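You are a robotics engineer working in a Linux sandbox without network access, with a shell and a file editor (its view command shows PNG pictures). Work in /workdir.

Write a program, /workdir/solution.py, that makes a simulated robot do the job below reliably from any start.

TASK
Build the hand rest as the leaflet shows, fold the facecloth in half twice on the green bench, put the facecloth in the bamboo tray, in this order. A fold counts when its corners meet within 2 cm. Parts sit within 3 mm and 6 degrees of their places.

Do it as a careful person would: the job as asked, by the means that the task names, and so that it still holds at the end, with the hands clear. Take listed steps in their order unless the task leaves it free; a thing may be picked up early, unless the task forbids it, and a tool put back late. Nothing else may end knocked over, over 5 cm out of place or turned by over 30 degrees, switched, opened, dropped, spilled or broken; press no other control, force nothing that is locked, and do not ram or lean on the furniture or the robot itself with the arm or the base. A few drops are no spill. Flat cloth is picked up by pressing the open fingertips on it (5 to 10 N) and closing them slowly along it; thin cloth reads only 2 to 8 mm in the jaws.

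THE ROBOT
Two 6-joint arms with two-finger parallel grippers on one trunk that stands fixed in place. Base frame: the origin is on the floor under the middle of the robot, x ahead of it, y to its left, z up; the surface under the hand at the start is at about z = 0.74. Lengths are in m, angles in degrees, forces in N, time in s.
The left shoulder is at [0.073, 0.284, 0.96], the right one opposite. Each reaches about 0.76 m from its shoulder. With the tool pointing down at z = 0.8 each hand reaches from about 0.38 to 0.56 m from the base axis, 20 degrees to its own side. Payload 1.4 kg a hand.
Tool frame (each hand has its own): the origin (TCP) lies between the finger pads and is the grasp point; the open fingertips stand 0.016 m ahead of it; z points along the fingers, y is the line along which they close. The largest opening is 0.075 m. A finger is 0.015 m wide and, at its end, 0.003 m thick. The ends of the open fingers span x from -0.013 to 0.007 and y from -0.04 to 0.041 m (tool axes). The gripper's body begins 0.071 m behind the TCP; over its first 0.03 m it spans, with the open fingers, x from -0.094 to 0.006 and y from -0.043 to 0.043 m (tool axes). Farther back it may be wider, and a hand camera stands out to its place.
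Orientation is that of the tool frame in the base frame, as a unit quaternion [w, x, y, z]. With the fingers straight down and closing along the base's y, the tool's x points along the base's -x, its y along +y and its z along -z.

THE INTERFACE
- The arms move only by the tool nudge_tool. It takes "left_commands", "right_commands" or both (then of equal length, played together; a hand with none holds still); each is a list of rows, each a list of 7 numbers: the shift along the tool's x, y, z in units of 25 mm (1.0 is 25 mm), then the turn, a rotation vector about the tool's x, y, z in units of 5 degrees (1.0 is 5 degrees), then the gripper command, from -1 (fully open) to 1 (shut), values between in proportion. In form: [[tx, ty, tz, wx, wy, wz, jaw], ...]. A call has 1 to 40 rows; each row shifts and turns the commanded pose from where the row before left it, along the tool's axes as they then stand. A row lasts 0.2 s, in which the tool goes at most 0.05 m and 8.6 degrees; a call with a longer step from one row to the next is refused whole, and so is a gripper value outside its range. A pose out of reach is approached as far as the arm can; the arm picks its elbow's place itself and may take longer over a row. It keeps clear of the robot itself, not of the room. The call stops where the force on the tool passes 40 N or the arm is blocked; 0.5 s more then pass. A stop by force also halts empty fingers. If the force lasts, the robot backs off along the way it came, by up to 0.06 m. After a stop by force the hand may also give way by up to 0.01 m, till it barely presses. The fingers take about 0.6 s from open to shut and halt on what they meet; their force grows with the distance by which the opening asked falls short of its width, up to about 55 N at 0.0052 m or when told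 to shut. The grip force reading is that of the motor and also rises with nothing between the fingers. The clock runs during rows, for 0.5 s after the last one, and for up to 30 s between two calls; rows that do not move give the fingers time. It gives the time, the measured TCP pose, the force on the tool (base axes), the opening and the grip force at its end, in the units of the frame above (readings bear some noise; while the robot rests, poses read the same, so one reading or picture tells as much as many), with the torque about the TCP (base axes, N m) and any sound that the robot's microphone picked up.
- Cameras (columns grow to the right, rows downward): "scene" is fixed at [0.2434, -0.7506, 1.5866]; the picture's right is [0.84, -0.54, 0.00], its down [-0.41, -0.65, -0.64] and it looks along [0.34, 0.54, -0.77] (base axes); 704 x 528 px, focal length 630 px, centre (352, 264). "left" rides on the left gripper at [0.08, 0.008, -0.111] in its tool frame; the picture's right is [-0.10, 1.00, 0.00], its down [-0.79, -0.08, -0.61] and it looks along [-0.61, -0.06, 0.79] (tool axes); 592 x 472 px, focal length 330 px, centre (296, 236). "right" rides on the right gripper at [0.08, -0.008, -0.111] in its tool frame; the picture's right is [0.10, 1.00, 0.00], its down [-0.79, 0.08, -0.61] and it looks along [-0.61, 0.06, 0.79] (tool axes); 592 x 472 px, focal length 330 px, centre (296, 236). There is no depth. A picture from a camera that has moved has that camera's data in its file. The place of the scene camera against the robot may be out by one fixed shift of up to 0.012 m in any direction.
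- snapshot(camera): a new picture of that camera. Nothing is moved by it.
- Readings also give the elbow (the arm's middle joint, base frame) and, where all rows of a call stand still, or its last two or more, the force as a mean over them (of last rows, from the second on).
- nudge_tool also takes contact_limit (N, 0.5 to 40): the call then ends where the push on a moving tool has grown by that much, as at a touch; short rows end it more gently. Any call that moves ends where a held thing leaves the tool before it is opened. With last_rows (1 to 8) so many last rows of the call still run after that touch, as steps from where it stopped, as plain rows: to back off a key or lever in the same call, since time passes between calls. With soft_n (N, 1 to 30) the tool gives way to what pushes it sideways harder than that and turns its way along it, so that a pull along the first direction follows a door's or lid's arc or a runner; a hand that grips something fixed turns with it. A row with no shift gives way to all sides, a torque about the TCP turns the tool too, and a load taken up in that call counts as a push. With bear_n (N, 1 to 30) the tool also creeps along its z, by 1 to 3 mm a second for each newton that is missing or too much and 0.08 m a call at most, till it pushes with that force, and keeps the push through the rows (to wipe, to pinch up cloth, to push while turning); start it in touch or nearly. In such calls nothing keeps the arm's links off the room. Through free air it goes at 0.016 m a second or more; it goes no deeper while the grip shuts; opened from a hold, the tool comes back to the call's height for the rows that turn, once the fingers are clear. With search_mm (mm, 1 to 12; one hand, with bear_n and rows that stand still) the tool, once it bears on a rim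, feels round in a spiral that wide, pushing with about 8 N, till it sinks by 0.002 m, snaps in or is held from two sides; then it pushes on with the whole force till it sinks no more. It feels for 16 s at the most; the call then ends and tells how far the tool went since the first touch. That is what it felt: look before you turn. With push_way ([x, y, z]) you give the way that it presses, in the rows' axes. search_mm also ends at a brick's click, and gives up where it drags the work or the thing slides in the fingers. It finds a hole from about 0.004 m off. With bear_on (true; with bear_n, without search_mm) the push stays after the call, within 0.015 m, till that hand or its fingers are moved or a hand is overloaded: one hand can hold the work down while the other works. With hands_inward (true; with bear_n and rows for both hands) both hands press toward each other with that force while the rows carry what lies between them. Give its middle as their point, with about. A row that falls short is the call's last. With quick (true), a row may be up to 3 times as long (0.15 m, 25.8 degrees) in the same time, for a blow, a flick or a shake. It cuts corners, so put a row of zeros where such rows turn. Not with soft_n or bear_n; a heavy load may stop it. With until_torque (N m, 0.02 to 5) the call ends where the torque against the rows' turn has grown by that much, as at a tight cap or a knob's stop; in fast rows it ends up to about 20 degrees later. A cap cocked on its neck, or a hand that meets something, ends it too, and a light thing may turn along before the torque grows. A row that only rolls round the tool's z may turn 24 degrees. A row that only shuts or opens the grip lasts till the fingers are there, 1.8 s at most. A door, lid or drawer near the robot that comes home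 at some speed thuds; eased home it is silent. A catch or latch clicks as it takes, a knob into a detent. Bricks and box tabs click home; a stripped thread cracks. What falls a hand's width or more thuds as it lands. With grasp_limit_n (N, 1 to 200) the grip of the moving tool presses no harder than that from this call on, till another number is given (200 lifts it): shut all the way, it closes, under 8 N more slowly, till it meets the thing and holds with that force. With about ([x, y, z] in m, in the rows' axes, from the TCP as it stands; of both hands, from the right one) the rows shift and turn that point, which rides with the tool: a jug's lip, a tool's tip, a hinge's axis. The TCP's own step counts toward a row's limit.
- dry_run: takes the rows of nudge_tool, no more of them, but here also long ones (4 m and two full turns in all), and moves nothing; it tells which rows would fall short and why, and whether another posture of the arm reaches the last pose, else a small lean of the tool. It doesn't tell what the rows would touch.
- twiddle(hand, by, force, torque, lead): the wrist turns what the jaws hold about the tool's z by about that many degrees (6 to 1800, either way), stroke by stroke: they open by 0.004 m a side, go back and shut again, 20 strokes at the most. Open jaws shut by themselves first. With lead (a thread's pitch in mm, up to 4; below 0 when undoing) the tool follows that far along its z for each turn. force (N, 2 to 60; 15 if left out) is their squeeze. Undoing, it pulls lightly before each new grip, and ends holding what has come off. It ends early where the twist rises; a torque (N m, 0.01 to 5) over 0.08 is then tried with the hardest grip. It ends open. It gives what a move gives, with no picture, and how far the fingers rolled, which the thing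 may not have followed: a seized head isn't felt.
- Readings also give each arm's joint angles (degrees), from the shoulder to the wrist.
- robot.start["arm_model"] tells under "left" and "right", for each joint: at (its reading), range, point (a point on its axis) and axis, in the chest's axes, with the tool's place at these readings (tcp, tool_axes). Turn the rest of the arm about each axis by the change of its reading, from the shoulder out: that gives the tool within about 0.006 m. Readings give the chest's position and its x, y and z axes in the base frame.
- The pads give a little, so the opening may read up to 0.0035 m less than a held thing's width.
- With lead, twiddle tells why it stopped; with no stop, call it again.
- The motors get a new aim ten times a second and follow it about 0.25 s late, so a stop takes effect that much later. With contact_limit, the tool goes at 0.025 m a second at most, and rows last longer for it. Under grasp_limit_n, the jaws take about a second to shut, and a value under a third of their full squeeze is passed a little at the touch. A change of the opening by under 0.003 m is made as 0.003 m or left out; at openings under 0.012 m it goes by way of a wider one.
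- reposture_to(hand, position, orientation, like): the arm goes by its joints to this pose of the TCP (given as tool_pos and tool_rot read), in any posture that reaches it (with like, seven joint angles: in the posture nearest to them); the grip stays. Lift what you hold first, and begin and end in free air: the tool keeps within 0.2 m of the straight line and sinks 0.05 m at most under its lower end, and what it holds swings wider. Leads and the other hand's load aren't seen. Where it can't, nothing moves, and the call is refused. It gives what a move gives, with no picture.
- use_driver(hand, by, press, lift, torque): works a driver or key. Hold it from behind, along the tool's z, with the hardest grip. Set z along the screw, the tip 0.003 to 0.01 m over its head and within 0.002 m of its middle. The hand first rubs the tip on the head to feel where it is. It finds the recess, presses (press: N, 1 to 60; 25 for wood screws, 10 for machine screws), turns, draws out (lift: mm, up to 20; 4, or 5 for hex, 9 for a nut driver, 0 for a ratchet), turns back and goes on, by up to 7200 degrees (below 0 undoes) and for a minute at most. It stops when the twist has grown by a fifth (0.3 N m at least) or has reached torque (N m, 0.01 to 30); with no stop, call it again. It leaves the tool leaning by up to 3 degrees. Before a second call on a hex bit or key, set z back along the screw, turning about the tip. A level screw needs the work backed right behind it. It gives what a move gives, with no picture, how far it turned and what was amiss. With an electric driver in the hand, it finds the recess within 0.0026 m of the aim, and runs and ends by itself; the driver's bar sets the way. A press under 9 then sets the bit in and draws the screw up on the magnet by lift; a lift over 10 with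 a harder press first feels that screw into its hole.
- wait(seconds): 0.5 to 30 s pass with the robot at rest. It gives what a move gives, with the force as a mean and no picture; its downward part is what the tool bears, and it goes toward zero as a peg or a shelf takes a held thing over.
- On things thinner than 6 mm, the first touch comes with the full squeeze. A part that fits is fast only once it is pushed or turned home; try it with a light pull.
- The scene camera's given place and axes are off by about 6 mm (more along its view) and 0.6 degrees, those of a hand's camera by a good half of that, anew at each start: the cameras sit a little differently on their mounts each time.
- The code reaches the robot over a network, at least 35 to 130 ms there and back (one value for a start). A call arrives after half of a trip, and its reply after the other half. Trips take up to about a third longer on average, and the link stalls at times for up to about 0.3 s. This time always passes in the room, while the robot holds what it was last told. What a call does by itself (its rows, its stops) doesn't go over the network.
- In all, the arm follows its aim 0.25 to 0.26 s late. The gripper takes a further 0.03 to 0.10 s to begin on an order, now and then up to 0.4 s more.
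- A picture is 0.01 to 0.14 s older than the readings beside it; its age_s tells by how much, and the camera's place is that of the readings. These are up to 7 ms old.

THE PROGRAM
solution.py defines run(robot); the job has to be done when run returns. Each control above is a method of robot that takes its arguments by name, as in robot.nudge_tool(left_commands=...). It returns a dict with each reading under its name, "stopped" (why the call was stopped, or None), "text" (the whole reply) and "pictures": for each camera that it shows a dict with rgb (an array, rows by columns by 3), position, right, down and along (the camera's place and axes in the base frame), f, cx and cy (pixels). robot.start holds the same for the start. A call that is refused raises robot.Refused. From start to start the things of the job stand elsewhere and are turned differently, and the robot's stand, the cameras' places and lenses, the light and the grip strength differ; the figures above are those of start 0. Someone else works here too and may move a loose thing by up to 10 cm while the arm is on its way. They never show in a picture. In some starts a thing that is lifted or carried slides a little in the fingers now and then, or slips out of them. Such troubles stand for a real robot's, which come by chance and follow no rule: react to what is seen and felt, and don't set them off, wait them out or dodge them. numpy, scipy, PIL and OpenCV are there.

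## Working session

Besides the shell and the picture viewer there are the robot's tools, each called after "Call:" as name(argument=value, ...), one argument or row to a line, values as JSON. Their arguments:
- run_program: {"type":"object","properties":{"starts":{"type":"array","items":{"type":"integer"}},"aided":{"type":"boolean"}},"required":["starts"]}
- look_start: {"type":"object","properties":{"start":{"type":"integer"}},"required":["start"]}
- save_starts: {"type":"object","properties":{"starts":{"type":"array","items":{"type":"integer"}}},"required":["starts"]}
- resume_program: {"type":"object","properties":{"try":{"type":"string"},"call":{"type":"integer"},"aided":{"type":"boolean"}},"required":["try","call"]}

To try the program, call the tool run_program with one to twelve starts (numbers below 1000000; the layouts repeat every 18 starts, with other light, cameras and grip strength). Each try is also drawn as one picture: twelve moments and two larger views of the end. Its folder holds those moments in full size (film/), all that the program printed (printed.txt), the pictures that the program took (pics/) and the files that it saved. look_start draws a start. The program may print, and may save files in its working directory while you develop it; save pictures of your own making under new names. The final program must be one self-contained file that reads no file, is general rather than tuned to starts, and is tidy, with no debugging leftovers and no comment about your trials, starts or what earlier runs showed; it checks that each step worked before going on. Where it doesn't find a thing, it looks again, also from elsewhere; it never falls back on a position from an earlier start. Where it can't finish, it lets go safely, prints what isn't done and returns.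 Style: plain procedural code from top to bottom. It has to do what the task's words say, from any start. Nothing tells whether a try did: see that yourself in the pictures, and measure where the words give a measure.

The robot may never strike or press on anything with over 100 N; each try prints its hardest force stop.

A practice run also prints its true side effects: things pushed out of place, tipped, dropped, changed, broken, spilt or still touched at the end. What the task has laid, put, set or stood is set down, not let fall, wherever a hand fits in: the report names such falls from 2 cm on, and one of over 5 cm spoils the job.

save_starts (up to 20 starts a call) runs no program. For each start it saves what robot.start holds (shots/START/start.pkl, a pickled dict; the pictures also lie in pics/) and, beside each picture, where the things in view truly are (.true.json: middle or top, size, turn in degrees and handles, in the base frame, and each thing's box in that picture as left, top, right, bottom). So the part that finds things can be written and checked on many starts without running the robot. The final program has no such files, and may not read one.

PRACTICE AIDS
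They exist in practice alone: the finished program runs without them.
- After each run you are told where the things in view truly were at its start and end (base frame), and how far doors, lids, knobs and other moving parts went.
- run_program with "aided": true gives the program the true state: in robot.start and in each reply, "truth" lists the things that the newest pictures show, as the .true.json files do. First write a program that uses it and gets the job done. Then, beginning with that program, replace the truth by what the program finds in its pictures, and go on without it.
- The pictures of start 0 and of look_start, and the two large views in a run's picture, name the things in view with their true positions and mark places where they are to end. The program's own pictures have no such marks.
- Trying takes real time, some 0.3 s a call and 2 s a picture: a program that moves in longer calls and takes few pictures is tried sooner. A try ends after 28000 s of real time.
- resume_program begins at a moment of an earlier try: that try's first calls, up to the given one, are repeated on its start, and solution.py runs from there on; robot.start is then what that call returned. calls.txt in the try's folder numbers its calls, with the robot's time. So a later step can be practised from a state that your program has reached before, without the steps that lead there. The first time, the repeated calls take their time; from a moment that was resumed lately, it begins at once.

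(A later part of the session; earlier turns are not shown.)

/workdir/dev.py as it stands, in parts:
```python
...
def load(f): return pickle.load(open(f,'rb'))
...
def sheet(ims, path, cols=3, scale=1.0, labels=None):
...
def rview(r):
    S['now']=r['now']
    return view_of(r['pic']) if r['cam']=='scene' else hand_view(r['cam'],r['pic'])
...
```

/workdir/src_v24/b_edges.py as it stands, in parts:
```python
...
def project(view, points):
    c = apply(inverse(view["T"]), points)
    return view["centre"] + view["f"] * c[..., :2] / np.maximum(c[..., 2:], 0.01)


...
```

```bash
cd /workdir && cat src/a_base.py src/f_reach.py
```

```text
import cv2
import numpy as np
from scipy import ndimage
from scipy.optimize import least_squares
from scipy.spatial.transform import Rotation
from scipy.stats import theilslopes

UP = np.array([0.0, 0.0, 1.0])
HANDS = ("left", "right")
MAX_OPENING = 0.075
TIP = 0.016
S = {}


class Unfinished(Exception):
    """A step that could not be brought about."""


# ---------------------------------------------------------------- geometry

def unit(v):
    v = np.asarray(v, float)
    return v / max(np.linalg.norm(v), 1e-12)


def wrap(angle, period=360.0):
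    return (angle + period / 2) % period - period / 2


def way(heading):
    return np.array([np.cos(np.radians(heading)), np.sin(np.radians(heading)), 0.0])


def heading_of(v):
    return float(np.degrees(np.arctan2(v[1], v[0])))


def turn(axis, degrees):
    return Rotation.from_rotvec(unit(axis) * np.radians(degrees)).as_matrix()


def ramp(value, zero, one):
    return np.clip((value - zero) / (one - zero), 0, 1)


def rotvec(R):
    return Rotation.from_matrix(R).as_rotvec()


def frame(R, p):
    T = np.eye(4)
    T[:3, :3] = R
    T[:3, 3] = p
    return T


def inverse(T):
    return frame(T[:3, :3].T, -T[:3, :3].T @ T[:3, 3])


def apply(T, points):
    return np.asarray(points, float) @ T[:3, :3].T + T[:3, 3]


def shifted(T, v):
    return frame(T[:3, :3], T[:3, 3] + v)


def nudge(x):
    """The pose for a shift and a rotation vector."""
    return frame(Rotation.from_rotvec(x[3:]).as_matrix(), x[:3])


def offset(A, B):
    """The shift and rotation vector, in A's axes, that lead to B."""
    D = inverse(A) @ B
    return np.concatenate([D[:3, 3], rotvec(D[:3, :3])])


def spread(*sizes):
    """Covariance of a pose from its three shifts (m) and three turns (degrees)."""
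    return np.diag((np.concatenate([sizes[:3], np.radians(sizes[3:])]) + 1e-7) ** 2)


def blend(A, B, s):
    R = A[:3, :3] @ Rotation.from_rotvec(s * rotvec(A[:3, :3].T @ B[:3, :3])).as_matrix()
    return frame(R, (1 - s) * A[:3, 3] + s * B[:3, 3])


def down_pose(p, heading, pitch=0.0, roll=0.0):
    """Fingers down, camera looking along heading; pitch swings the tips that way, roll to its left."""
    ahead, left = way(heading), way(heading + 90)
    R = np.column_stack([-ahead, left, -UP])
    return frame(turn(ahead, roll) @ turn(left, -pitch) @ R, p)


# ---------------------------------------------------------------- arm model

def read_arm_model(start):
    chest = frame(np.array(start["chest axes"]).T, start["chest position"])
    S["arm"] = {}
    for hand in HANDS:
        model = start["arm_model"][hand]
        P, A, at = apply(chest, model["point"]), np.array(model["axis"]), model["at"]
        wrist = P[5] + A[5] * np.dot(P[6] - P[5], A[5])
        upper, fore = P[3] - P[1], P[4] - P[3]
        bend = np.degrees(np.arccos(np.dot(unit(upper), unit(fore))))
        S["arm"][hand] = dict(
            base=np.array([P[0][0], P[0][1], P[1][2]]), offset=np.linalg.norm((P[1] - P[0])[:2]),
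            links=[np.linalg.norm(v) for v in (upper, fore, wrist - P[4])],
            wrist=np.array(model["tool_axes"]) @ (wrist - apply(chest, model["tcp"])),
            kink=at[3] - bend, range=np.array(model["range"])[[0, 1, 3, 4, 5, 6]], sign=A[0][2])


def joints(hand, T):
    """Joint angles for a tool pose and the length by which the arm could still stretch."""
    arm = S["arm"][hand]
    l1, l2, l3 = arm["links"]
    z = T[:3, 2]
    w = apply(T, arm["wrist"]) - arm["base"]
    azimuth = heading_of(w)
    out, side = way(azimuth), way(azimuth + 90)
    slope = np.arctan2(z @ out, z[2]) % (2 * np.pi)
    r = w @ out - arm["offset"] - l3 * np.sin(slope)
    h = w[2] - l3 * np.cos(slope)
    d = np.hypot(r, h)
    bend = np.arccos(np.clip((d * d - l1 * l1 - l2 * l2) / (2 * l1 * l2), -1, 1))
    q2 = np.degrees(np.arctan2(r, h) - np.arctan2(l2 * np.sin(bend), l1 + l2 * np.cos(bend)))
    q3 = np.degrees(bend) + arm["kink"]
    q5 = 90 - np.degrees(np.arcsin(np.clip(z @ side, -1, 1))) * arm["sign"]
    y0 = unit(side - z * (z @ side))
    q6 = np.degrees(np.arctan2(np.cross(y0, T[:3, 1]) @ z, y0 @ T[:3, 1])) * arm["sign"]
    return np.array([azimuth * arm["sign"], q2, q3, np.degrees(slope) - q2 - q3, q5, q6]), l1 + l2 - d


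def tool_at(hand, q):
    """The tool pose for these joint angles."""
    arm = S["arm"][hand]
    out, side = way(q[0] * arm["sign"]), way(q[0] * arm["sign"] + 90)
    slopes = np.radians([q[1], q[1] + q[2] - arm["kink"], q[1] + q[2] + q[3]])
    links = np.outer(np.sin(slopes), out) + np.outer(np.cos(slopes), UP)
    swing = np.radians(90 - q[4]) * arm["sign"]
    z = np.cos(swing) * links[2] + np.sin(swing) * side
    y = turn(z, q[5] * arm["sign"]) @ unit(side - z * (z @ side))
    R = np.column_stack([np.cross(y, z), y, z])
    return frame(R, arm["base"] + arm["offset"] * out + arm["links"] @ links - R @ arm["wrist"])


def joint_axes(hand, T):
    """A point on each joint's axis and its direction, with the tool at T."""
    arm = S["arm"][hand]
    l1, l2, l3 = arm["links"]
    q = joints(hand, T)[0]
    out, side = way(q[0] * arm["sign"]), way(q[0] * arm["sign"] + 90)
    link = lambda angle: np.sin(np.radians(angle)) * out + np.cos(np.radians(angle)) * UP
    shoulder, wrist = arm["base"] + arm["offset"] * out, apply(T, arm["wrist"])
    last = link(q[1] + q[2] + q[3])
    points = [arm["base"], shoulder, shoulder + l1 * link(q[1]), wrist - l3 * last, wrist, wrist]
    return np.array(points), np.array([UP, side, side, side, np.cross(side, last), T[:3, 2]])


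def bent(hand, T, angles):
    """The tool's pose once the joints have turned on by these angles (radians)."""
    points, axes = joint_axes(hand, T)
    for point, R in zip(points[::-1], Rotation.from_rotvec(axes * angles[:, None]).as_matrix()[::-1]):
        T = frame(R, point - R @ point) @ T
    return T


# ---------------------------------------------------------------- moving

def take(reply):
    S["now"] = reply
    return reply


def pose(hand):
    w, x, y, z = S["now"][hand + "_tool_rot"]
    return frame(Rotation.from_quat([x, y, z, w]).as_matrix(), S["now"][hand + "_tool_pos"])


def opening(hand):
    return S["now"][hand + "_opening"]


def jaw_value(width):
    return float(np.clip(1 - 2 * width / MAX_OPENING, -1, 1))


def row(A, B, width):
    D = inverse(A) @ B
    return [*map(float, D[:3, 3] / 0.025), *map(float, np.degrees(rotvec(D[:3, :3])) / 5), jaw_value(width)]


def play(paths, widths=None, **options):
    """Run each hand through its list of commanded poses, one a row."""
    rows = {}
    for hand, path in paths.items():
        asked = np.broadcast_to((widths or {}).get(hand, S["jaw"][hand]), len(path))
        rows[hand] = [row(A, B, w) for A, B, w in zip([S["aim"][hand]] + list(path), path, asked)]
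        S["jaw"][hand] = float(asked[-1])
    count = len(next(iter(rows.values())))
    for i in range(0, count, 40):
        reply = take(S["robot"].nudge_tool(**{h + "_commands": r[i:i + 40] for h, r in rows.items()}, **options))
        reply["short"] = "out of reach" in reply["text"]
        if reply["stopped"] or reply["short"]:
            log_cut(reply)  #dev
            break
    for hand, path in paths.items():
        S["aim"][hand] = pose(hand) if reply["stopped"] or reply["short"] or options.get("bear_n") else path[-1]
    return reply


def route(legs, speed, spin=30.0):
    """For each hand, poses along straight legs through its goals, in step with each other and eased at both ends."""
    knots = {hand: [S["aim"][hand]] + list(goals) for hand, goals in legs.items()}
    times = np.max([[max(np.linalg.norm(B[:3, 3] - A[:3, 3]) / speed, np.degrees(np.linalg.norm(offset(A, B)[3:])) / spin, 1e-6)
                     for A, B in zip(poses, poses[1:])] for poses in knots.values()], axis=0)
    ends = np.concatenate([[0], np.cumsum(times)])
    n = int(np.ceil(ends[-1] / 0.2)) + 2
    steps = np.minimum(np.minimum(np.arange(n) + 1, n - np.arange(n)), 2.0) ** 1.3
    stages = np.interp(np.cumsum(steps) / steps.sum() * ends[-1], ends, np.arange(len(ends)) - 1e-9)
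    return {hand: [blend(poses[int(s)], poses[int(s) + 1], s % 1) for s in stages] for hand, poses in knots.items()}


def sweep(hand, A, B):
    """Poses from A to B with the joints turning evenly."""
    a, b = joints(hand, A)[0], joints(hand, B)[0]
    return [tool_at(hand, a + s * (b - a)) for s in np.linspace(0, 1, int(np.abs(b - a).max() / 8) + 3)[1:-1]] + [B]


def move(hand, *goals, speed=0.18, width=None, **options):
    return play(route({hand: goals}, speed), None if width is None else {hand: width}, **options)


def set_jaws(hand, width, rows=1, **options):
    widths = np.linspace(S["jaw"][hand], width, rows + 1)[1:]
    return play({hand: [S["aim"][hand]] * rows}, {hand: widths}, **options)


def begin(robot):
    S.clear()
    S["robot"] = robot
    take(robot.start)
    read_arm_model(robot.start)
    S["aim"] = {hand: pose(hand) for hand in HANDS}
    S["jaw"] = {hand: MAX_OPENING for hand in HANDS}


# ---------------------------------------------------------------- moving among things

def box_points(low, high, step):
    grid = np.stack(np.meshgrid(*[np.linspace(a, b, int((b - a) / step) + 2) for a, b in zip(low, high)]), -1).reshape(-1, 3)
    return grid[(np.isclose(grid, low) | np.isclose(grid, high)).any(1)]


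FINGER_POINTS = np.vstack([FINGER_OUT[:1], FINGER_IN[:2], walk(FINGER_OUT, 0.008)[0], walk(FINGER_IN, 0.008)[0]])
BODY_POINTS = np.vstack([box_points((-0.094, -0.055, -0.10), (0.008, 0.055, -0.071), 0.022),
                         box_points((-0.08, -0.036, -0.21), (-0.008, 0.036, -0.13), 0.04),
                         box_points((0.03, -0.025, -0.135), (0.10, 0.025, -0.095), 0.03)])


def gripper_points(width):
    finger = FINGER_POINTS + [0, width / 2, 0]
    return np.vstack([finger, finger * [1, -1, 1], BODY_POINTS])


OPEN_GRIPPER = gripper_points(MAX_OPENING)


def slack(hand, T, width=MAX_OPENING):
    """Degrees left to the nearest joint stop; a nearly straight arm and the robot's own stand count as stops."""
    arm, (q, stretch), points = S["arm"][hand], joints(hand, T), apply(T, gripper_points(width))
    q = q - np.degrees(S["x"][ARM[hand]][JOINTS]) * [arm["sign"], 1, 1, 1, arm["sign"], arm["sign"]]
    stand = np.maximum(np.maximum(points[:, 0] - 0.167, points[:, 2] - 0.877), np.abs(points[:, 1]) - 0.425).min()
    column = np.linalg.norm(points[:, :2] - arm["base"][:2], axis=1).min() - 0.078
    elbow = 150 + 16 * ramp(T[2, 3], 0.9, 0.84) - q[2]
    return min((q - arm["range"][:, 0]).min(), (arm["range"][:, 1] - q).min(), elbow, 1000 * min(stretch - 0.008, stand, column))


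def within_reach(hand, T):
    """T, with the tool leaning outward as little as the arm needs to get there."""
    axis = way(heading_of(T[:3, 3] - S["arm"][hand]["base"]) - 90)
    options = [frame(turn(axis, lean) @ T[:3, :3], T[:3, 3]) for lean in range(0, 43, 3)]
    return max(options, key=lambda P: min(slack(hand, P), 3.0))


def rest_box():
    """The room that the finished hand rest takes up."""
    return tray() @ frame(np.eye(3), REST_BOX[0]), REST_BOX[1]


def obstacles(but=None):
    if not S["bamboo"]:
        return []
    parts = [rest_box()] if len(S["built"]) == len(SEATS) else part_boxes(but)
    return parts + [(tray() @ frame(np.eye(3), middle), size) for middle, size in TRAY_BOXES]


def gap_to(points, B, size):
    gap = np.abs((points - B[:3, 3]) @ B[:3, :3]) - np.array(size) / 2
    return (np.linalg.norm(np.maximum(gap, 0), axis=1) + np.minimum(gap.max(1), 0)).min()


def clearance(points, boxes):
    """The least distance from these points to the boxes and the bench."""
    return min([points[:, 2].min() - BENCH_Z] + [gap_to(points, *box) for box in boxes])


def go(hand, *goals, **options):
    """Straight legs to true poses."""
    return move(hand, *[reading_for(hand, goal) for goal in goals], **options)


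def travel(hand, goal, load=None, width=None, speed=0.2, but=None):
    """Rise as little as is needed to clear everything, swing over, and come down to goal."""
    boxes, points = obstacles(but), gripper_points(max(S["jaw"][hand], opening(hand), width or 0))
    if S["cloth"]:
        boxes.append((frame(np.eye(3), S["cloth"]["middle"]), (0.36, 0.36, 0.07)))
    points = points if load is None else np.vstack([points, load])
    for _ in range(3):
        start, sag = here(hand), max((S["aim"][hand] - pose(hand))[2, 3], 0)
        for height in np.arange(min(start[2, 3], goal[2, 3]), 1.2, 0.01):
            A, B = (within_reach(hand, shifted(T, UP * (height - T[2, 3]))) if height > T[2, 3] else T for T in (start, goal))
            path = sweep(hand, A, B)
            checks = [blend(P, Q, s) for P, Q in zip([A] + path, path) for s in (0, 0.5, 1)]
            if all(clearance(apply(T, points), boxes) > 0.014 + sag for T in checks):
                break
        A, B = reading_for(hand, A), reading_for(hand, B)
        if height > start[2, 3] and width and start[2, 3] < BENCH_Z + 0.06:
            move(hand, A, speed=speed)
        reply = move(hand, *[A][:int(height > start[2, 3])], *sweep(hand, A, B), speed=speed, width=width)
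        if not (reply["short"] or reply["stopped"]) or np.linalg.norm(pose(hand)[:3, 3] - B[:3, 3]) < 0.02:
            return go(hand, goal, speed=speed) if height > goal[2, 3] else reply
    return reply


def correct(hand, goal):
    """Add what the soft arm still lacks of goal to its command."""
    miss = offset(pose(hand), reading_for(hand, goal))
    return move(hand, S["aim"][hand] @ nudge(miss), speed=0.06)


def settle(hand, goal, within=0.0012, tries=3):
    for _ in range(tries):
        miss = offset(here(hand), goal)
        if np.linalg.norm(miss[:3]) + 0.04 * np.linalg.norm(miss[3:]) < within or correct(hand, goal)["stopped"]:
            break


def ease_off(hand):
    """Take the push off what the hand bears on: a stop on touch sets its command to where it is."""
    for _ in range(3):
        if move(hand, shifted(S["aim"][hand], -0.008 * UP), speed=0.02, contact_limit=0.5)["stopped"]:
            break


def rise(hand, height, speed=0.08):
    """Lift straight up by at least about this much."""
    top = pose(hand)[2, 3] + height
    for _ in range(4):
        if pose(hand)[2, 3] < top - 0.006:
            reply = move(hand, shifted(S["aim"][hand], (top - pose(hand)[2, 3]) * UP), speed=speed)
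            if reply["stopped"] or reply["short"]:
                break


def vantage(hand, target, distance, swing=0.0):
    """A pose from which the hand's camera sees target above the fingers, or as near to one as the arm gets."""
    base, options = S["arm"][hand]["base"], []
    for more in np.arange(0, 0.3, 0.03):
        for pitch in range(-20, 45, 5):
            T = down_pose([0, 0, 0], heading_of(target - base) + swing, pitch)
            T = shifted(T, target - apply(T @ S["mount"][hand], (distance + more) * unit([0, -0.27, 1])))
            room = min(slack(hand, T) - 8, 500 * (np.linalg.norm((T[:3, 3] - base)[:2]) - 0.16), 500 * (T[0, 3] - 0.16))
            options.append((abs(pitch) + 300 * more - 20 * min(room, 0), T))
    return min(options, key=lambda option: option[0])[1]


def parking(hand):
    base = S["arm"][hand]["base"]
    heading = 45 * np.sign(base[1])
    return down_pose(base * [1, 1, 0] + 0.24 * way(heading) + 0.97 * UP, heading)


def park(hand):
    if np.linalg.norm(here(hand)[:3, 3] - parking(hand)[:3, 3]) > 0.04:
        travel(hand, parking(hand), width=MAX_OPENING, speed=0.25)


def other(hand):
    return HANDS[1 - HANDS.index(hand)]
```

```bash
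cd /workdir && cat src/g_build.py
```

```text
# ---------------------------------------------------------------- the hand rest

GRIP_HEIGHT = dict(leg=0.010, bridge=0.0025, cushion=0.0045)
BRIDGE = 2


def locate_tray(hand, guesses, load=None):
    """Look where the tray is thought to be, and round about, till all of it is seen; calibrate the hand on it."""
    spots = list(guesses) + [np.array([x, y * np.sign(S["arm"][hand]["base"][1]), BENCH_Z])
                             for x, y in ((0.42, 0.3), (0.42, 0.05), (0.35, 0.5), (0.55, 0.2))]
    for _ in range(8):
        if not spots:
            break
        travel(hand, vantage(hand, spots.pop(0), 0.40), load, MAX_OPENING if load is None else None)
        view = look(hand)
        fit = search_tray(view)
        log('locate', hand, fit['share'], fit['count'], fit['T'][:3, 3])  #dev
        if fit["share"] > 0.78 and fit["count"] > (250 if S["built"] else 330):
            moved = offset(tray(), fit["T"])
            if not S["bamboo"] or hand in S["bamboo"] or np.linalg.norm(moved[:2]) > 0.06 or abs(moved[5]) > 0.2:
                loosen(TRAY, np.eye(3), 0.0)
                S["x"][TRAY] = [*fit["T"][:2, 3], np.radians(heading_of(fit["T"][:3, 0]))]
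            if see_tray(view, part_boxes(), fit["T"])["good"]:
                if hand not in S["bamboo"]:
                    note_bamboo(view)
                if hand in S["bamboo"]:
                    return view
        if fit["share"] > 0.7 and len(guesses) < 4:
            guesses = [*guesses, fit["T"][:3, 3]]
            spots.insert(0, fit["T"][:3, 3] + 0.03 * way(120 * len(guesses)))
    raise Unfinished("the tray was not found")


def find_tray(start):
    """First finding of the tray, beginning with what the pictures at the start suggest."""
    views = [hand_view(hand, start["pictures"][hand]) for hand in HANDS] + [view_of(start["pictures"]["scene"])]
    fit = max((search_tray(view) for view in views), key=lambda fit: fit["merit"] + fit["count"] / 3000)
    hand = min(HANDS, key=lambda h: np.linalg.norm(fit["T"][:3, 3] - S["arm"][h]["base"]))
    park(other(hand))
    return locate_tray(hand, [fit["T"][:3, 3]])


def tray_view(hand, more=()):
    """A picture from where the hand is, set right by the tray; None if the tray is not where it was."""
    view = look(hand)
    fit = see_tray(view, part_boxes() + list(more))
    log('  tray', round(fit['share'], 2), fit['count'])  #dev
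    return view if fit["good"] or fit["count"] < 60 else None


def overview(hand, swing=0.0, aside=(0, 0, 0), distance=0.36, more=()):
    if hand in S["bamboo"]:
        travel(hand, vantage(hand, tray()[:3, 3] + aside, distance, swing), width=MAX_OPENING)
        view = tray_view(hand, more)
        if view:
            return view
    return locate_tray(hand, [tray()[:3, 3]])


def alike(a, b, within=0.012):
    return a["kind"] == b["kind"] and np.linalg.norm(a["T"][:3, 3] - b["T"][:3, 3]) < within


def on_tray(part):
    return bool((np.abs(part["T"][:2, 3]) < np.array(TRAY_SIZE[:2]) / 2).all())


def believable(part):
    """What looks like a part off the tray counts once it is seen from two sides; nothing counts that near looks have belied twice."""
    twice = any(alike(part, old, 0.008) and np.linalg.norm(part["eye"] - old["eye"]) > 0.06 for old in S["glimpsed"])
    S["glimpsed"].append(dict(part))
    return (on_tray(part) or twice) and sum(alike(part, gone) for gone in S["mistaken"]) < 2


def note_parts(view):
    """Bring the list of loose parts up to date with a picture."""
    built = [(tray() @ part["T"], SIZE[part["kind"]]) for part in S["built"].values()]
    for kind in SIZE:
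        found = list(filter(believable, [dict(kind=kind, T=inverse(tray()) @ T, eye=view["T"][:3, 3]) for T in find_parts(view, kind, built)]))
        missed = [part for part in S["loose"] if part["kind"] == kind and not any(alike(part, new, 0.035) for new in found)]
        left = sum(seat[0] == kind for index, seat in enumerate(SEATS) if index not in S["built"])
        S["loose"] = [part for part in S["loose"] if part["kind"] != kind] + sorted(found + missed, key=on_tray, reverse=True)[:left]
    log('  loose', [(p['kind'][0], mm(p['T'][:3, 3]).tolist(), round(float(p['T'][2, 2]), 1)) for p in S['loose']])  #dev


def loose_parts(hand, kind):
    """The known loose parts of this kind; while parts are missing, look for them from several sides."""
    looks = [(30, (0, 0, 0)), (-30, (0, 0, 0)), (35, 0.13 * way(-90)), (-35, 0.13 * way(90)), (0, 0.14 * way(180)), (0, 0.12 * way(0))]
    for count, (swing, aside) in enumerate(looks + [(None, None)]):
        parts = [part for part in S["loose"] if part["kind"] == kind]
        if parts and (count >= 2 or len(S["loose"]) + len(S["built"]) == len(SEATS)):
            return parts
        if swing is None:
            raise Unfinished("no loose %s was found" % kind)
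        if count == 3:
            S["mistaken"].clear()
        note_parts(overview(hand, swing, aside))


def seat_pose(index):
    """Where a part is to sit; a cushion's place goes by the bridge as it was last seen."""
    kind, middle, _ = SEATS[index]
    if kind == "cushion" and BRIDGE in S["built"]:
        return tray() @ S["built"][BRIDGE]["T"] @ frame(np.eye(3), np.subtract(middle, SEATS[BRIDGE][1]))
    return tray() @ frame(np.eye(3), middle)


def likes(kind, T):
    """The poses that look the same as T and leave the part's y axis level."""
    if kind != "leg":
        return [T @ frame(turn(UP, yaw), 0) for yaw in (0, 180)]
    axis = T[:3, 2] * np.sign(T[2, 2] or 1)
    if axis[2] > 0.9:
        return [frame(np.column_stack([np.cross(y, axis), y, axis]), T[:3, 3])
                for y in (unit(np.cross(axis, way(yaw))) for yaw in range(0, 360, 15))]
    return [frame(np.column_stack([np.cross(y, z), y, z]), T[:3, 3])
            for z in (axis, -axis) for y in (unit(np.cross(UP, axis)), unit(np.cross(axis, UP)))]


def grip_on(kind, pitch):
    """The tool's pose in the frame of a part that it holds."""
    T = down_pose([0, 0, GRIP_HEIGHT[kind] + 0.012 * (abs(pitch) > 45)], 0, pitch)
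    return shifted(T, 0.002 * T[:3, 0] - (0.008 - 0.002 * (kind == "leg")) * T[:3, 2])


def jaws_for(kind):
    return min(SIZE[kind][1] + 0.022, MAX_OPENING)


def awkwardness(hand, T, width, boxes):
    """Cost of working at a pose: little reach or room left, a leaning tool, little of the tray in view."""
    lean = np.degrees(np.arccos(np.clip(-T[2, 2], -1, 1)))
    if lean > 66:
        return 1e4
    reach = min(slack(hand, T, width), slack(hand, shifted(T, 0.05 * UP), width) + 2)
    if reach < -18:
        return 1e3 - reach
    room = clearance(apply(T, gripper_points(width)), boxes)
    c = apply(inverse(T @ S["mount"][hand]) @ tray(), TRAY_EDGES["p"][::6])
    u, v = (c[:, :2] / np.maximum(c[:, 2:], 0.01)).T
    seen = ((np.abs(u) < 0.88) & (v > -0.7) & (v < 0.4 * np.abs(u) - 0.1)).mean()
    return 15 * max(0, 9 - reach) + 3e4 * max(0, 0.002 - room) + lean / 2 + 0.05 * abs(joints(hand, T)[0][5]) + 40 * max(0, 0.4 - seen)


def plan_grip(hand, part, index):
    """The grip that best suits both taking the part and seating it: cost, the tool in the part's frame, the part."""
    kind, boxes, plans = part["kind"], obstacles(part), []
    T = tray() @ part["T"]
    for pitch in range(-25, 36, 5) if abs(T[2, 2]) > 0.9 else [-65, -60, -55, -50, 50, 55, 60, 65]:
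        grip = grip_on(kind, pitch)
        put = min(awkwardness(hand, G @ grip, SIZE[kind][1] + 0.012, boxes) for G in likes(kind, seat_pose(index)))
        plans += [(put + awkwardness(hand, P @ grip, jaws_for(kind), boxes), inverse(T) @ P @ grip, part) for P in likes(kind, T)]
    return min(plans, key=lambda plan: plan[0])


def follow_part(hand, part):
    """Look at a loose part from near by; False if it is no longer there."""
    view = tray_view(hand)
    if not view:
        return False
    doubt = spread(0.003, 0.003, 0.002, 2, 2, 3) if part.get("perched") else spread(0.004, 0.004, 0.0005, 0.3, 0.3, 3)
    fit = fit_part(view, part["kind"], tray() @ part["T"], doubt, part_boxes(part))
    log('  part', round(fit['share'], 2), fit['count'], round(fit['colour'], 2), mm(offset(tray() @ part['T'], fit['T'])), off_truth(part['kind'], fit['T']))  #dev
    if fit["good"]:
        part["T"] = inverse(tray()) @ fit["T"]
    else:
        S["mistaken"].append(part)
    return fit["good"]


def forget(part):
    S["loose"] = [known for known in S["loose"] if known is not part]


def holding(hand, kind):
    return SIZE[kind][1] - 0.009 < opening(hand) < SIZE[kind][1] + 0.004


def take_part(hand, part, grip):
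    """Pick a part up; gives its pose in the tool's frame, or None if it was gone or is not held."""
    kind = part["kind"]
    goal = lambda height=0.0: shifted(tray() @ part["T"] @ grip, height * UP)
    travel(hand, goal(0.05), width=jaws_for(kind))
    there = follow_part(hand, part)
    if there:
        correct(hand, goal(0.03))
        there = not correct(hand, goal())["stopped"]
        settle(hand, goal(), 0.002)
        there = there and follow_part(hand, part)
    forget(part)
    if there:
        settle(hand, goal(), 0.003)
        held = inverse(here(hand)) @ tray() @ part["T"]
        squared = Rotation.from_rotvec(np.cross(held[:3, :3] @ grip[:3, 1], [0, 1, 0])).as_matrix()
        set_jaws(hand, 0.0, 4)
        show('closed', hand)  #dev
        if holding(hand, kind):
            return frame(squared @ held[:3, :3], held[:3, 3] * [1, 0, 1])
        set_jaws(hand, jaws_for(kind), 3)
    go(hand, shifted(here(hand), 0.06 * UP), speed=0.1)
    return None


def in_hand(view, kind, held):
    """How the part lies in the fingers, and whether it has slid from where it was held."""
    tool, T = view["tool"], view["tool"] @ held
    edges = edges_of(kind, min(1.0, (opening(view["hand"]) + 0.0013) / SIZE[kind][1]))
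    near = fit_edges(view, edges, T, in_axes(held[:3, :3], spread(0.001, 0.001, 0.001, 0.5, 0.7, 0.5)), scales=SCALES[2:])
    far = best_fit(view, edges, T, in_axes(held[:3, :3], spread(0.007, 0.001, 0.007, 0.5, 8, 0.5)), (), 8, 0.95, (-0.5, 0.5, -1, 1))
    worth = [fit["share"] + colour_match(view, kind, fit["T"], []) for fit in (near, far)]
    slid = near["share"] < 0.65 and far["share"] > 0.7 and (worth[1] > worth[0] + 0.25 or far["share"] > max(0.93, near["share"] + 0.4))
    log('  hand', [(round(f['share'], 2), f['count'], round(w, 2), mm(np.kron(np.eye(2), held[:3, :3]) @ offset(T, f['T']))[[0, 2, 4]].tolist()) for f, w in zip((near, far), worth)], 'SLID' * int(slid), off_truth(kind, (far if slid else near)['T']))  #dev
    return inverse(tool) @ (far if slid else near)["T"], slid


def see_bridge(view, blockers):
    """Bring the seated bridge's pose up to date, for it has some play on its legs."""
    bridge, seat = S["built"][BRIDGE], seat_pose(BRIDGE)
    fit = best_fit(view, edges_of("bridge"), tray() @ bridge["T"], spread(0.001, 0.001, 0.0005, 0.2, 0.2, 0.4), blockers + part_boxes(bridge))
    log('  bridge', round(fit['share'], 2), fit['count'], mm(offset(seat, fit['T'])), off_truth('bridge', fit['T']))  #dev
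    if fit["share"] > 0.6 and fit["count"] > 30 and np.linalg.norm(offset(seat, fit["T"])[:3]) < 0.005:
        bridge["T"] = inverse(tray()) @ fit["T"]


def seat_part(hand, index, held):
    """Carry the part to its place and sink it in; True if it was felt to go home, None if it left the fingers on the way."""
    kind, _, depth = SEATS[index]
    if held[2, 2] > 0:
        held = held @ frame(turn([1, 0, 0], 180), 0)
    spin = inverse(seat_pose(index)) @ min(likes(kind, seat_pose(index)), key=lambda G: awkwardness(
        hand, G @ inverse(held), SIZE[kind][1] + 0.012, obstacles()))
    taken = held
    goal = lambda gap: shifted(seat_pose(index) @ spin @ inverse(held), (depth + gap) * UP)
    travel(hand, goal(0.016), apply(held, SURFACE[kind][::3]), speed=0.13)
    for attempt in range(4):
        for gap in (0.011, 0.007, 0.004):
            if not holding(hand, kind):
                return None
            view = tray_view(hand, [(here(hand) @ held, SIZE[kind])])
            if not view:
                view = locate_tray(hand, [tray()[:3, 3]], apply(held, SURFACE[kind][::3]))
                travel(hand, goal(0.016), apply(held, SURFACE[kind][::3]), speed=0.13)
                continue
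            held, slid = in_hand(view, kind, taken)
            taken = held if slid else taken
            if kind == "cushion":
                see_bridge(view, [(view["tool"] @ held, SIZE[kind])])
            correct(hand, goal(gap))
        for _ in range(4):
            if np.linalg.norm((here(hand) @ held)[:2, 3] - seat_pose(index)[:2, 3]) > 0.0007:
                correct(hand, goal(0.003))
        log('  over', mm(offset(seat_pose(index) @ spin, here(hand) @ held)))  #dev
        if np.linalg.norm((here(hand) @ held)[:2, 3] - seat_pose(index)[:2, 3]) > 0.004 and attempt < 3:
            continue
        if attempt % 2 == 0:
            move(hand, shifted(S["aim"][hand], -(depth + 0.022) * UP), speed=0.03)
        else:
            play({hand: [S["aim"][hand]] * 5}, bear_n=12, search_mm=4, push_way=list(map(float, -pose(hand)[2, :3])))
        high = (here(hand) @ held)[2, 3] - seat_pose(index)[2, 3]
        show('pressed', hand); log('  high', round(high * 1000, 1), mm(offset(seat_pose(index) @ spin, here(hand) @ held)))  #dev
        ease_off(hand)
        show('eased', hand)  #dev
        if high < max(0.25 * depth, 0.002) or attempt == 3:
            return bool(high < max(0.25 * depth, 0.002))
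        rise(hand, depth + 0.012 - high)


def misfit(view, index):
    """By how much the part's outline lies off its place in the picture (None if little of it is seen), and its pose."""
    kind, seat = SEATS[index][0], seat_pose(index)
    others = [(shifted(B, -0.0015 * UP), size) for B, size in part_boxes() if np.linalg.norm(B[:3, 3] - seat[:3, 3]) > 0.01]
    others += [(tray() @ frame(np.eye(3), TRAY_BOXES[0][0]), TRAY_BOXES[0][1])]
    fit = fit_part(view, kind, seat, spread(0.003, 0.003, 0.003, 2.5, 2.5, 2), others)
    X, u, across, _ = seen_edges(view, edges_of(kind), fit["T"], others)
    if len(X) < 30:
        return None, fit["T"]
    shift = ((u - project(view, apply(seat @ inverse(fit["T"]), X))) * across).sum(1)
    off = np.percentile(np.abs(shift) * np.linalg.norm(X - view["T"][:3, 3], axis=1) / view["f"], 90)
    log('  sits', index, round(fit['share'], 2), fit['count'], round(fit['colour'], 2), mm(offset(seat, fit['T'])), 'off', round(off * 1000, 1), in_tray(kind))  #dev
    return off if fit["share"] > 0.6 and (fit["colour"] > 0.2 or fit["share"] > 0.8) else np.inf, fit["T"]


def inspect(hand, indices):
    """Look at these parts from the side of the rest; one that two pictures show out of place counts as loose again."""
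    seat = seat_pose(BRIDGE)
    swing = wrap(heading_of(seat[:3, 1]) - heading_of(seat[:3, 3] - S["arm"][hand]["base"]), 180)
    swing = float(np.clip(swing, -45, 45))
    doubted = {index: [] for index in indices}
    for turned in (swing, 0.4 * swing - 25 * np.sign(swing or 1), 0.7 * swing):
        view = overview(hand, turned, 0.8 * (seat[:3, 3] - tray()[:3, 3]), 0.28)
        if max(S["built"]) > BRIDGE:
            see_bridge(view, [])
        for index in list(doubted):
            off, T = misfit(view, index)
            if off is not None:
                doubted[index].append((off, T))
                if off < (0.0036 if S["built"][index]["home"] else 0.0017):
                    del doubted[index]
        if all(len(sightings) >= 2 for sightings in doubted.values()):
            break
    for index, sightings in doubted.items():
        if sightings:
            off, T = min(sightings, key=lambda sighting: sighting[0])
            part = S["built"].pop(index)
            if np.isfinite(off):
                S["loose"].append(dict(part, T=inverse(tray()) @ T, perched=True))
    return view


def build_hand_rest(hand):
    for _ in range(14):
        missing = [index for index in range(len(SEATS)) if index not in S["built"]]
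        if not missing:
            return
        index, kind = missing[0], SEATS[missing[0]][0]
        parts = loose_parts(hand, kind)
        parts = [part for part in parts if part.get("perched")] or parts
        cost, grip, part = min((plan_grip(hand, part, index) for part in parts), key=lambda plan: plan[0])
        log('=====', index, kind, hand, round(cost), mm(part['T'][:3, 3]), 'lean', np.degrees(np.arccos(min(1, -grip[2, 2]))).round())  #dev
        if cost > 1000:
            forget(part)
            continue
        held = take_part(hand, part, grip)
        if held is not None:
            home = seat_part(hand, index, held)
            set_jaws(hand, SIZE[kind][1] + 0.014, 3)
            rise(hand, 0.05)
            if home is not None:
                S["built"][index] = dict(kind=kind, T=inverse(tray()) @ seat_pose(index), home=home)
                loosen(TRAY, np.diag([0.001, 0.001, 0.007]) ** 2)
                inspect(hand, [k for k in S["built"] if SEATS[k][0] == kind])
        if index not in S["built"] and not any(part.get("perched") for part in S["loose"]):
            note_parts(overview(hand))
    raise Unfinished("the hand rest is not complete")
```

```bash
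cd /workdir && cat exp/n8.py; python3 exp/n8.py 037 038 039 2>&1 | tail -60; cat dev.py | head -60
```

```text
# first fold: marks, misses, hang tilt, result
import re,glob,sys,numpy as np
for d in sorted(sum([glob.glob(f'/workdir/runs/{r}_start*') for r in sys.argv[1].split(',')],[])):
    L=open(d+'/log.txt').read().splitlines(); cur=None
    for l in L:
        w=l[9:].split()
        if not w: continue
        if w[0]=='strip': cur=dict(m=[],s=l[9:].split(']')[0][7:])
        if cur is None: continue
        C=lambda: np.array(eval(re.search(r'(\[\[.*\]\])',l)[1]),float)
        if w[:2]==['TRUTH','hang']:
            H=C(); near=np.argsort(H[:,0]); o=[*sorted(near[:2],key=lambda i:H[i,2]),*sorted(near[2:],key=lambda i:H[i,2])]; H=H[o]; cur['o']=o
            cur['hang']='top%3d low%3d dx%3d%4d'%(H[3,2]-H[1,2],H[2,2]-H[0,2],H[0,0]-H[1,0],H[2,0]-H[3,0]); cur['m']=[]
        if w[:2]==['TRUTH','laid'] and 'o' in cur: E=C()[cur['o']]; v=E[2]-E[0]; cur['yaw']=np.degrees(np.arctan2(v[1],v[0]))-5*int(cur['s'].split()[-1])
        if w[0]=='marks': cur['m'].append(eval(l[l.index('marks')+6:]))
        if w[0]=='miss': cur['miss']=eval(l[l.index('miss')+5:])
        if w[:2]==['TRUTH','folded']:
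            if 'miss' in cur:
                E=C()[cur['o']]; v=E[2]-E[0]; a=np.arctan2(v[1],v[0]); M=np.array([[np.cos(a),-np.sin(a)],[np.sin(a),np.cos(a)]]); f=lambda p:'   --  --' if p is None else '%5d%4d'%tuple(p)
                tot=np.sum([m[-1][0] or [0,0] for m in cur['m']],0)
                print(d[-11:].replace('_start','/')[-6:].ljust(6),cur['hang'],'yaw%3d |L'%cur['yaw'],f(cur['m'][0][0][0]),'R',f(tot),'|miss%3d%3d%3d |%3d%3d%3d'%(*cur['miss'][0][0],*cur['miss'][1][0]),'| %.1f %.1f'%(1000*cur['miss'][0][1],1000*cur['miss'][1][1]),'|F%3d%4d N%3d%4d'%(*((E[3]-E[2])[:2]@M),*((E[1]-E[0])[:2]@M)))
            cur=None
037/72 top 10 low 10 dx  4  25 yaw -1 |L     1   0 R     3   7 |miss  4  0  3 | -3 -2  1 | 2.2 2.2 |F 15   5 N 19  -6
037/74 top 11 low 28 dx 15  15 yaw  2 |L    --  -- R    20 -10 |miss 14  2  7 |-13 -3 -1 | 4.6 1.9 |F  2 -38 N 12  -2
037/75 top  7 low  5 dx  4  18 yaw -1 |L     1  -8 R     8  -2 |miss  5  1  2 | -2 -1  2 | 2.4 2.2 |F 17   6 N 17  -7
037/77 top  2 low  2 dx-12  16 yaw  0 |L     6  -3 R    -3   3 |miss 21  0 14 |-12 -3 -2 | 2.4 2.4 |F 12   4 N 20  -9
037/78 top 20 low -4 dx-28  -2 yaw -2 |L    --  -- R   -14  17 |miss  4  0  1 | -5 -3 -4 | 2.4 3.2 |F  9   1 N 11 -16
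037/79 top 19 low -9 dx-24  -9 yaw -7 |L    --  -- R   -15  40 |miss  2  0  1 | -4  0  0 | 3.2 3.8 |F 23  27 N 30 -21
037/80 top 25 low -5 dx-21   7 yaw -2 |L    -8 -17 R   -10   7 |miss  7  0  2 | -8  0 -1 | 2.3 2.6 |F  8  -1 N 14 -17
037/81 top -4 low -3 dx -8  15 yaw -1 |L    -4 -14 R     3   9 |miss  4  0  3 | -3 -1  2 | 2.6 2.4 |F  9   2 N 11 -12
037/82 top  5 low  0 dx-11   8 yaw -1 |L    --  -- R    -1   5 |miss  8  1  2 | -5  0  0 | 2.4 2.4 |F 18   9 N 20  -9
037/84 top  8 low  5 dx -3  15 yaw -1 |L     1 -23 R     0  13 |miss  2  1  2 | -7 -3 -5 | 2.4 2.4 |F 18   3 N 17 -13
037/85 top  9 low 19 dx 13  24 yaw  0 |L    -1 -10 R    -1  -7 |miss  3  0  3 | -1 -1  1 | 2.9 3.2 |F  4   1 N  7  -3
037/86 top  4 low 38 dx 28  49 yaw  5 |L    14  21 R    33  -2 |miss  2  0  1 | -2  0  2 | 3.5 2.9 |F  7 -28 N 15 -17
import glob, pickle, json, sys, os
src=''.join(open(f).read() for f in sorted(glob.glob('/workdir/src/[a-y]_*.py')))
exec(compile(src,'lib','exec'))
np.set_printoptions(precision=4, suppress=True, linewidth=200)
def load(f): return pickle.load(open(f,'rb'))
def start(s): return load(f'/workdir/shots/{s}/start.pkl')
class _R: pass
_r=_R(); _r.start=start(0); begin(_r); start_filter(_r.start)
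def sheet(ims, path, cols=3, scale=1.0, labels=None):
    h=max(i.shape[0] for i in ims); w=max(i.shape[1] for i in ims)
    rows=(len(ims)+cols-1)//cols
    M=np.zeros((rows*h,cols*w,3),np.uint8)
    for k,i in enumerate(ims):
        if i.ndim==2: i=np.dstack([i]*3)
        M[(k//cols)*h:(k//cols)*h+i.shape[0],(k%cols)*w:(k%cols)*w+i.shape[1]]=i
        if labels: cv2.putText(M,str(labels[k]),((k%cols)*w+4,(k//cols)*h+int(14/scale)),cv2.FONT_HERSHEY_SIMPLEX,0.45/scale,(255,255,0),max(1,int(1/scale)))
    if scale!=1: M=cv2.resize(M,None,fx=scale,fy=scale,interpolation=cv2.INTER_AREA if scale<1 else cv2.INTER_CUBIC)
    cv2.imwrite(path,M[...,::-1])
def tframe(t): return frame(turn(UP,t['yaw']), t['centre'])
def things(r,name): return [t for t in r['truth'] if t['name']==name and 'centre' in t]
def rview(r):
    S['now']=r['now']
    return view_of(r['pic']) if r['cam']=='scene' else hand_view(r['cam'],r['pic'])
def restart(s):
    st=start(s) if isinstance(s,int) else s
    _r.start=st; begin(_r); start_filter(st)
def draw(v, items, k=2, rows=None, mask=False):
    im=cv2.resize(v['rgb'],None,fx=k,fy=k,interpolation=cv2.INTER_CUBIC)
    if mask:
        cs,_=cv2.findContours(cv2.resize(v['free'],None,fx=k,fy=k,interpolation=cv2.INTER_NEAREST),cv2.RETR_LIST,cv2.CHAIN_APPROX_NONE); cv2.drawContours(im,cs,-1,(255,0,255),1)
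    for it in items:
        X,u,a,b=seen_edges(v,it[0],it[1],it[2] if len(it)>2 else [])
        for q in u: cv2.circle(im,tuple(np.round(((q+0.5)*k-0.5)*16).astype(int)),int(16*max(1,k/2)),it[3] if len(it)>3 else (0,60,255),-1,cv2.LINE_AA,4)
    return im[:int(rows*k)] if rows else im
NAME={'brass leg':'leg','walnut bridge':'bridge','wrist cushion':'cushion'}
def calls(d):
    out=[]
    with open(d+'/calls.pkl','rb') as f:
        try:
            while True: out.append(pickle.load(f))
        except EOFError: return out
def recall(f):
    """restore the program's state at a snapshot and give the view"""
    r=load(f); S['fingers seen']=dict(left=True,right=True); S.update(r['S']); S['truth']=r['truth']
    if isinstance(S.get('built'),list): S['built']=dict(enumerate(S['built']))
    return r,rview(r)
def log(*a): pass
def mm(x): return (np.array(x)*[1000,1000,1000,57.3,57.3,57.3][:len(x)]).round(1)
def in_tray(k): return []
def off_truth(*a): return ''
def show(*a): pass
S.update(loose=[],glimpsed=[],mistaken=[],built={},bamboo={})
```

```bash
cd /workdir && python3 exp/n8.py 034,035,036,038,039 2>&1 | tail -45
cat > exp/o1.py <<'E'
# land_first pictures of given run/start
exec(open('/workdir/dev.py').read())
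ims=[];lab=[]
for a in sys.argv[1:]:
    run,s,*k=a.split(':'); k=int(k[0]) if k else 0
    fs=sorted(glob.glob(f'/workdir/runs/{run}_start{s}/snap_*'))
    idx=[i for i,f in enumerate(fs) if '_left_land_first' in f][k]
    for f in (fs[idx],fs[idx+1],fs[idx-1]):
        r=load(f); im=r['pic']['rgb']
        if r['cam']=='scene':
            v=rview(r); c=[t for t in r['truth'] if t['name']=='facecloth'][0]; u=project(v,np.array([np.mean(c['own_corners'],0)]))[0].astype(int)
            im=cv2.resize(im[max(u[1]-118,0):u[1]+118,max(u[0]-148,0):u[0]+148],(592,472))
        ims.append(im); lab.append(a+' '+r['cam'])
sheet(ims,'/workdir/pics/a.png',3,0.8,lab)
E
rm -f pics/a.png; python3 exp/o1.py 037:74 037:79 037:82 037:72
```

```text
Traceback (most recent call last):
  File "/workdir/exp/n8.py", line 14, in <module>
    if w[:2]==['TRUTH','laid'] and 'o' in cur: E=C()[cur['o']]; v=E[2]-E[0]; cur['yaw']=np.degrees(np.arctan2(v[1],v[0]))-5*int(cur['s'].split()[-1])
                                                                                                                            ~~~^^^^^^^^^^^^^^^^^^^^^^
ValueError: invalid literal for int() with base 10: '0.075'
```

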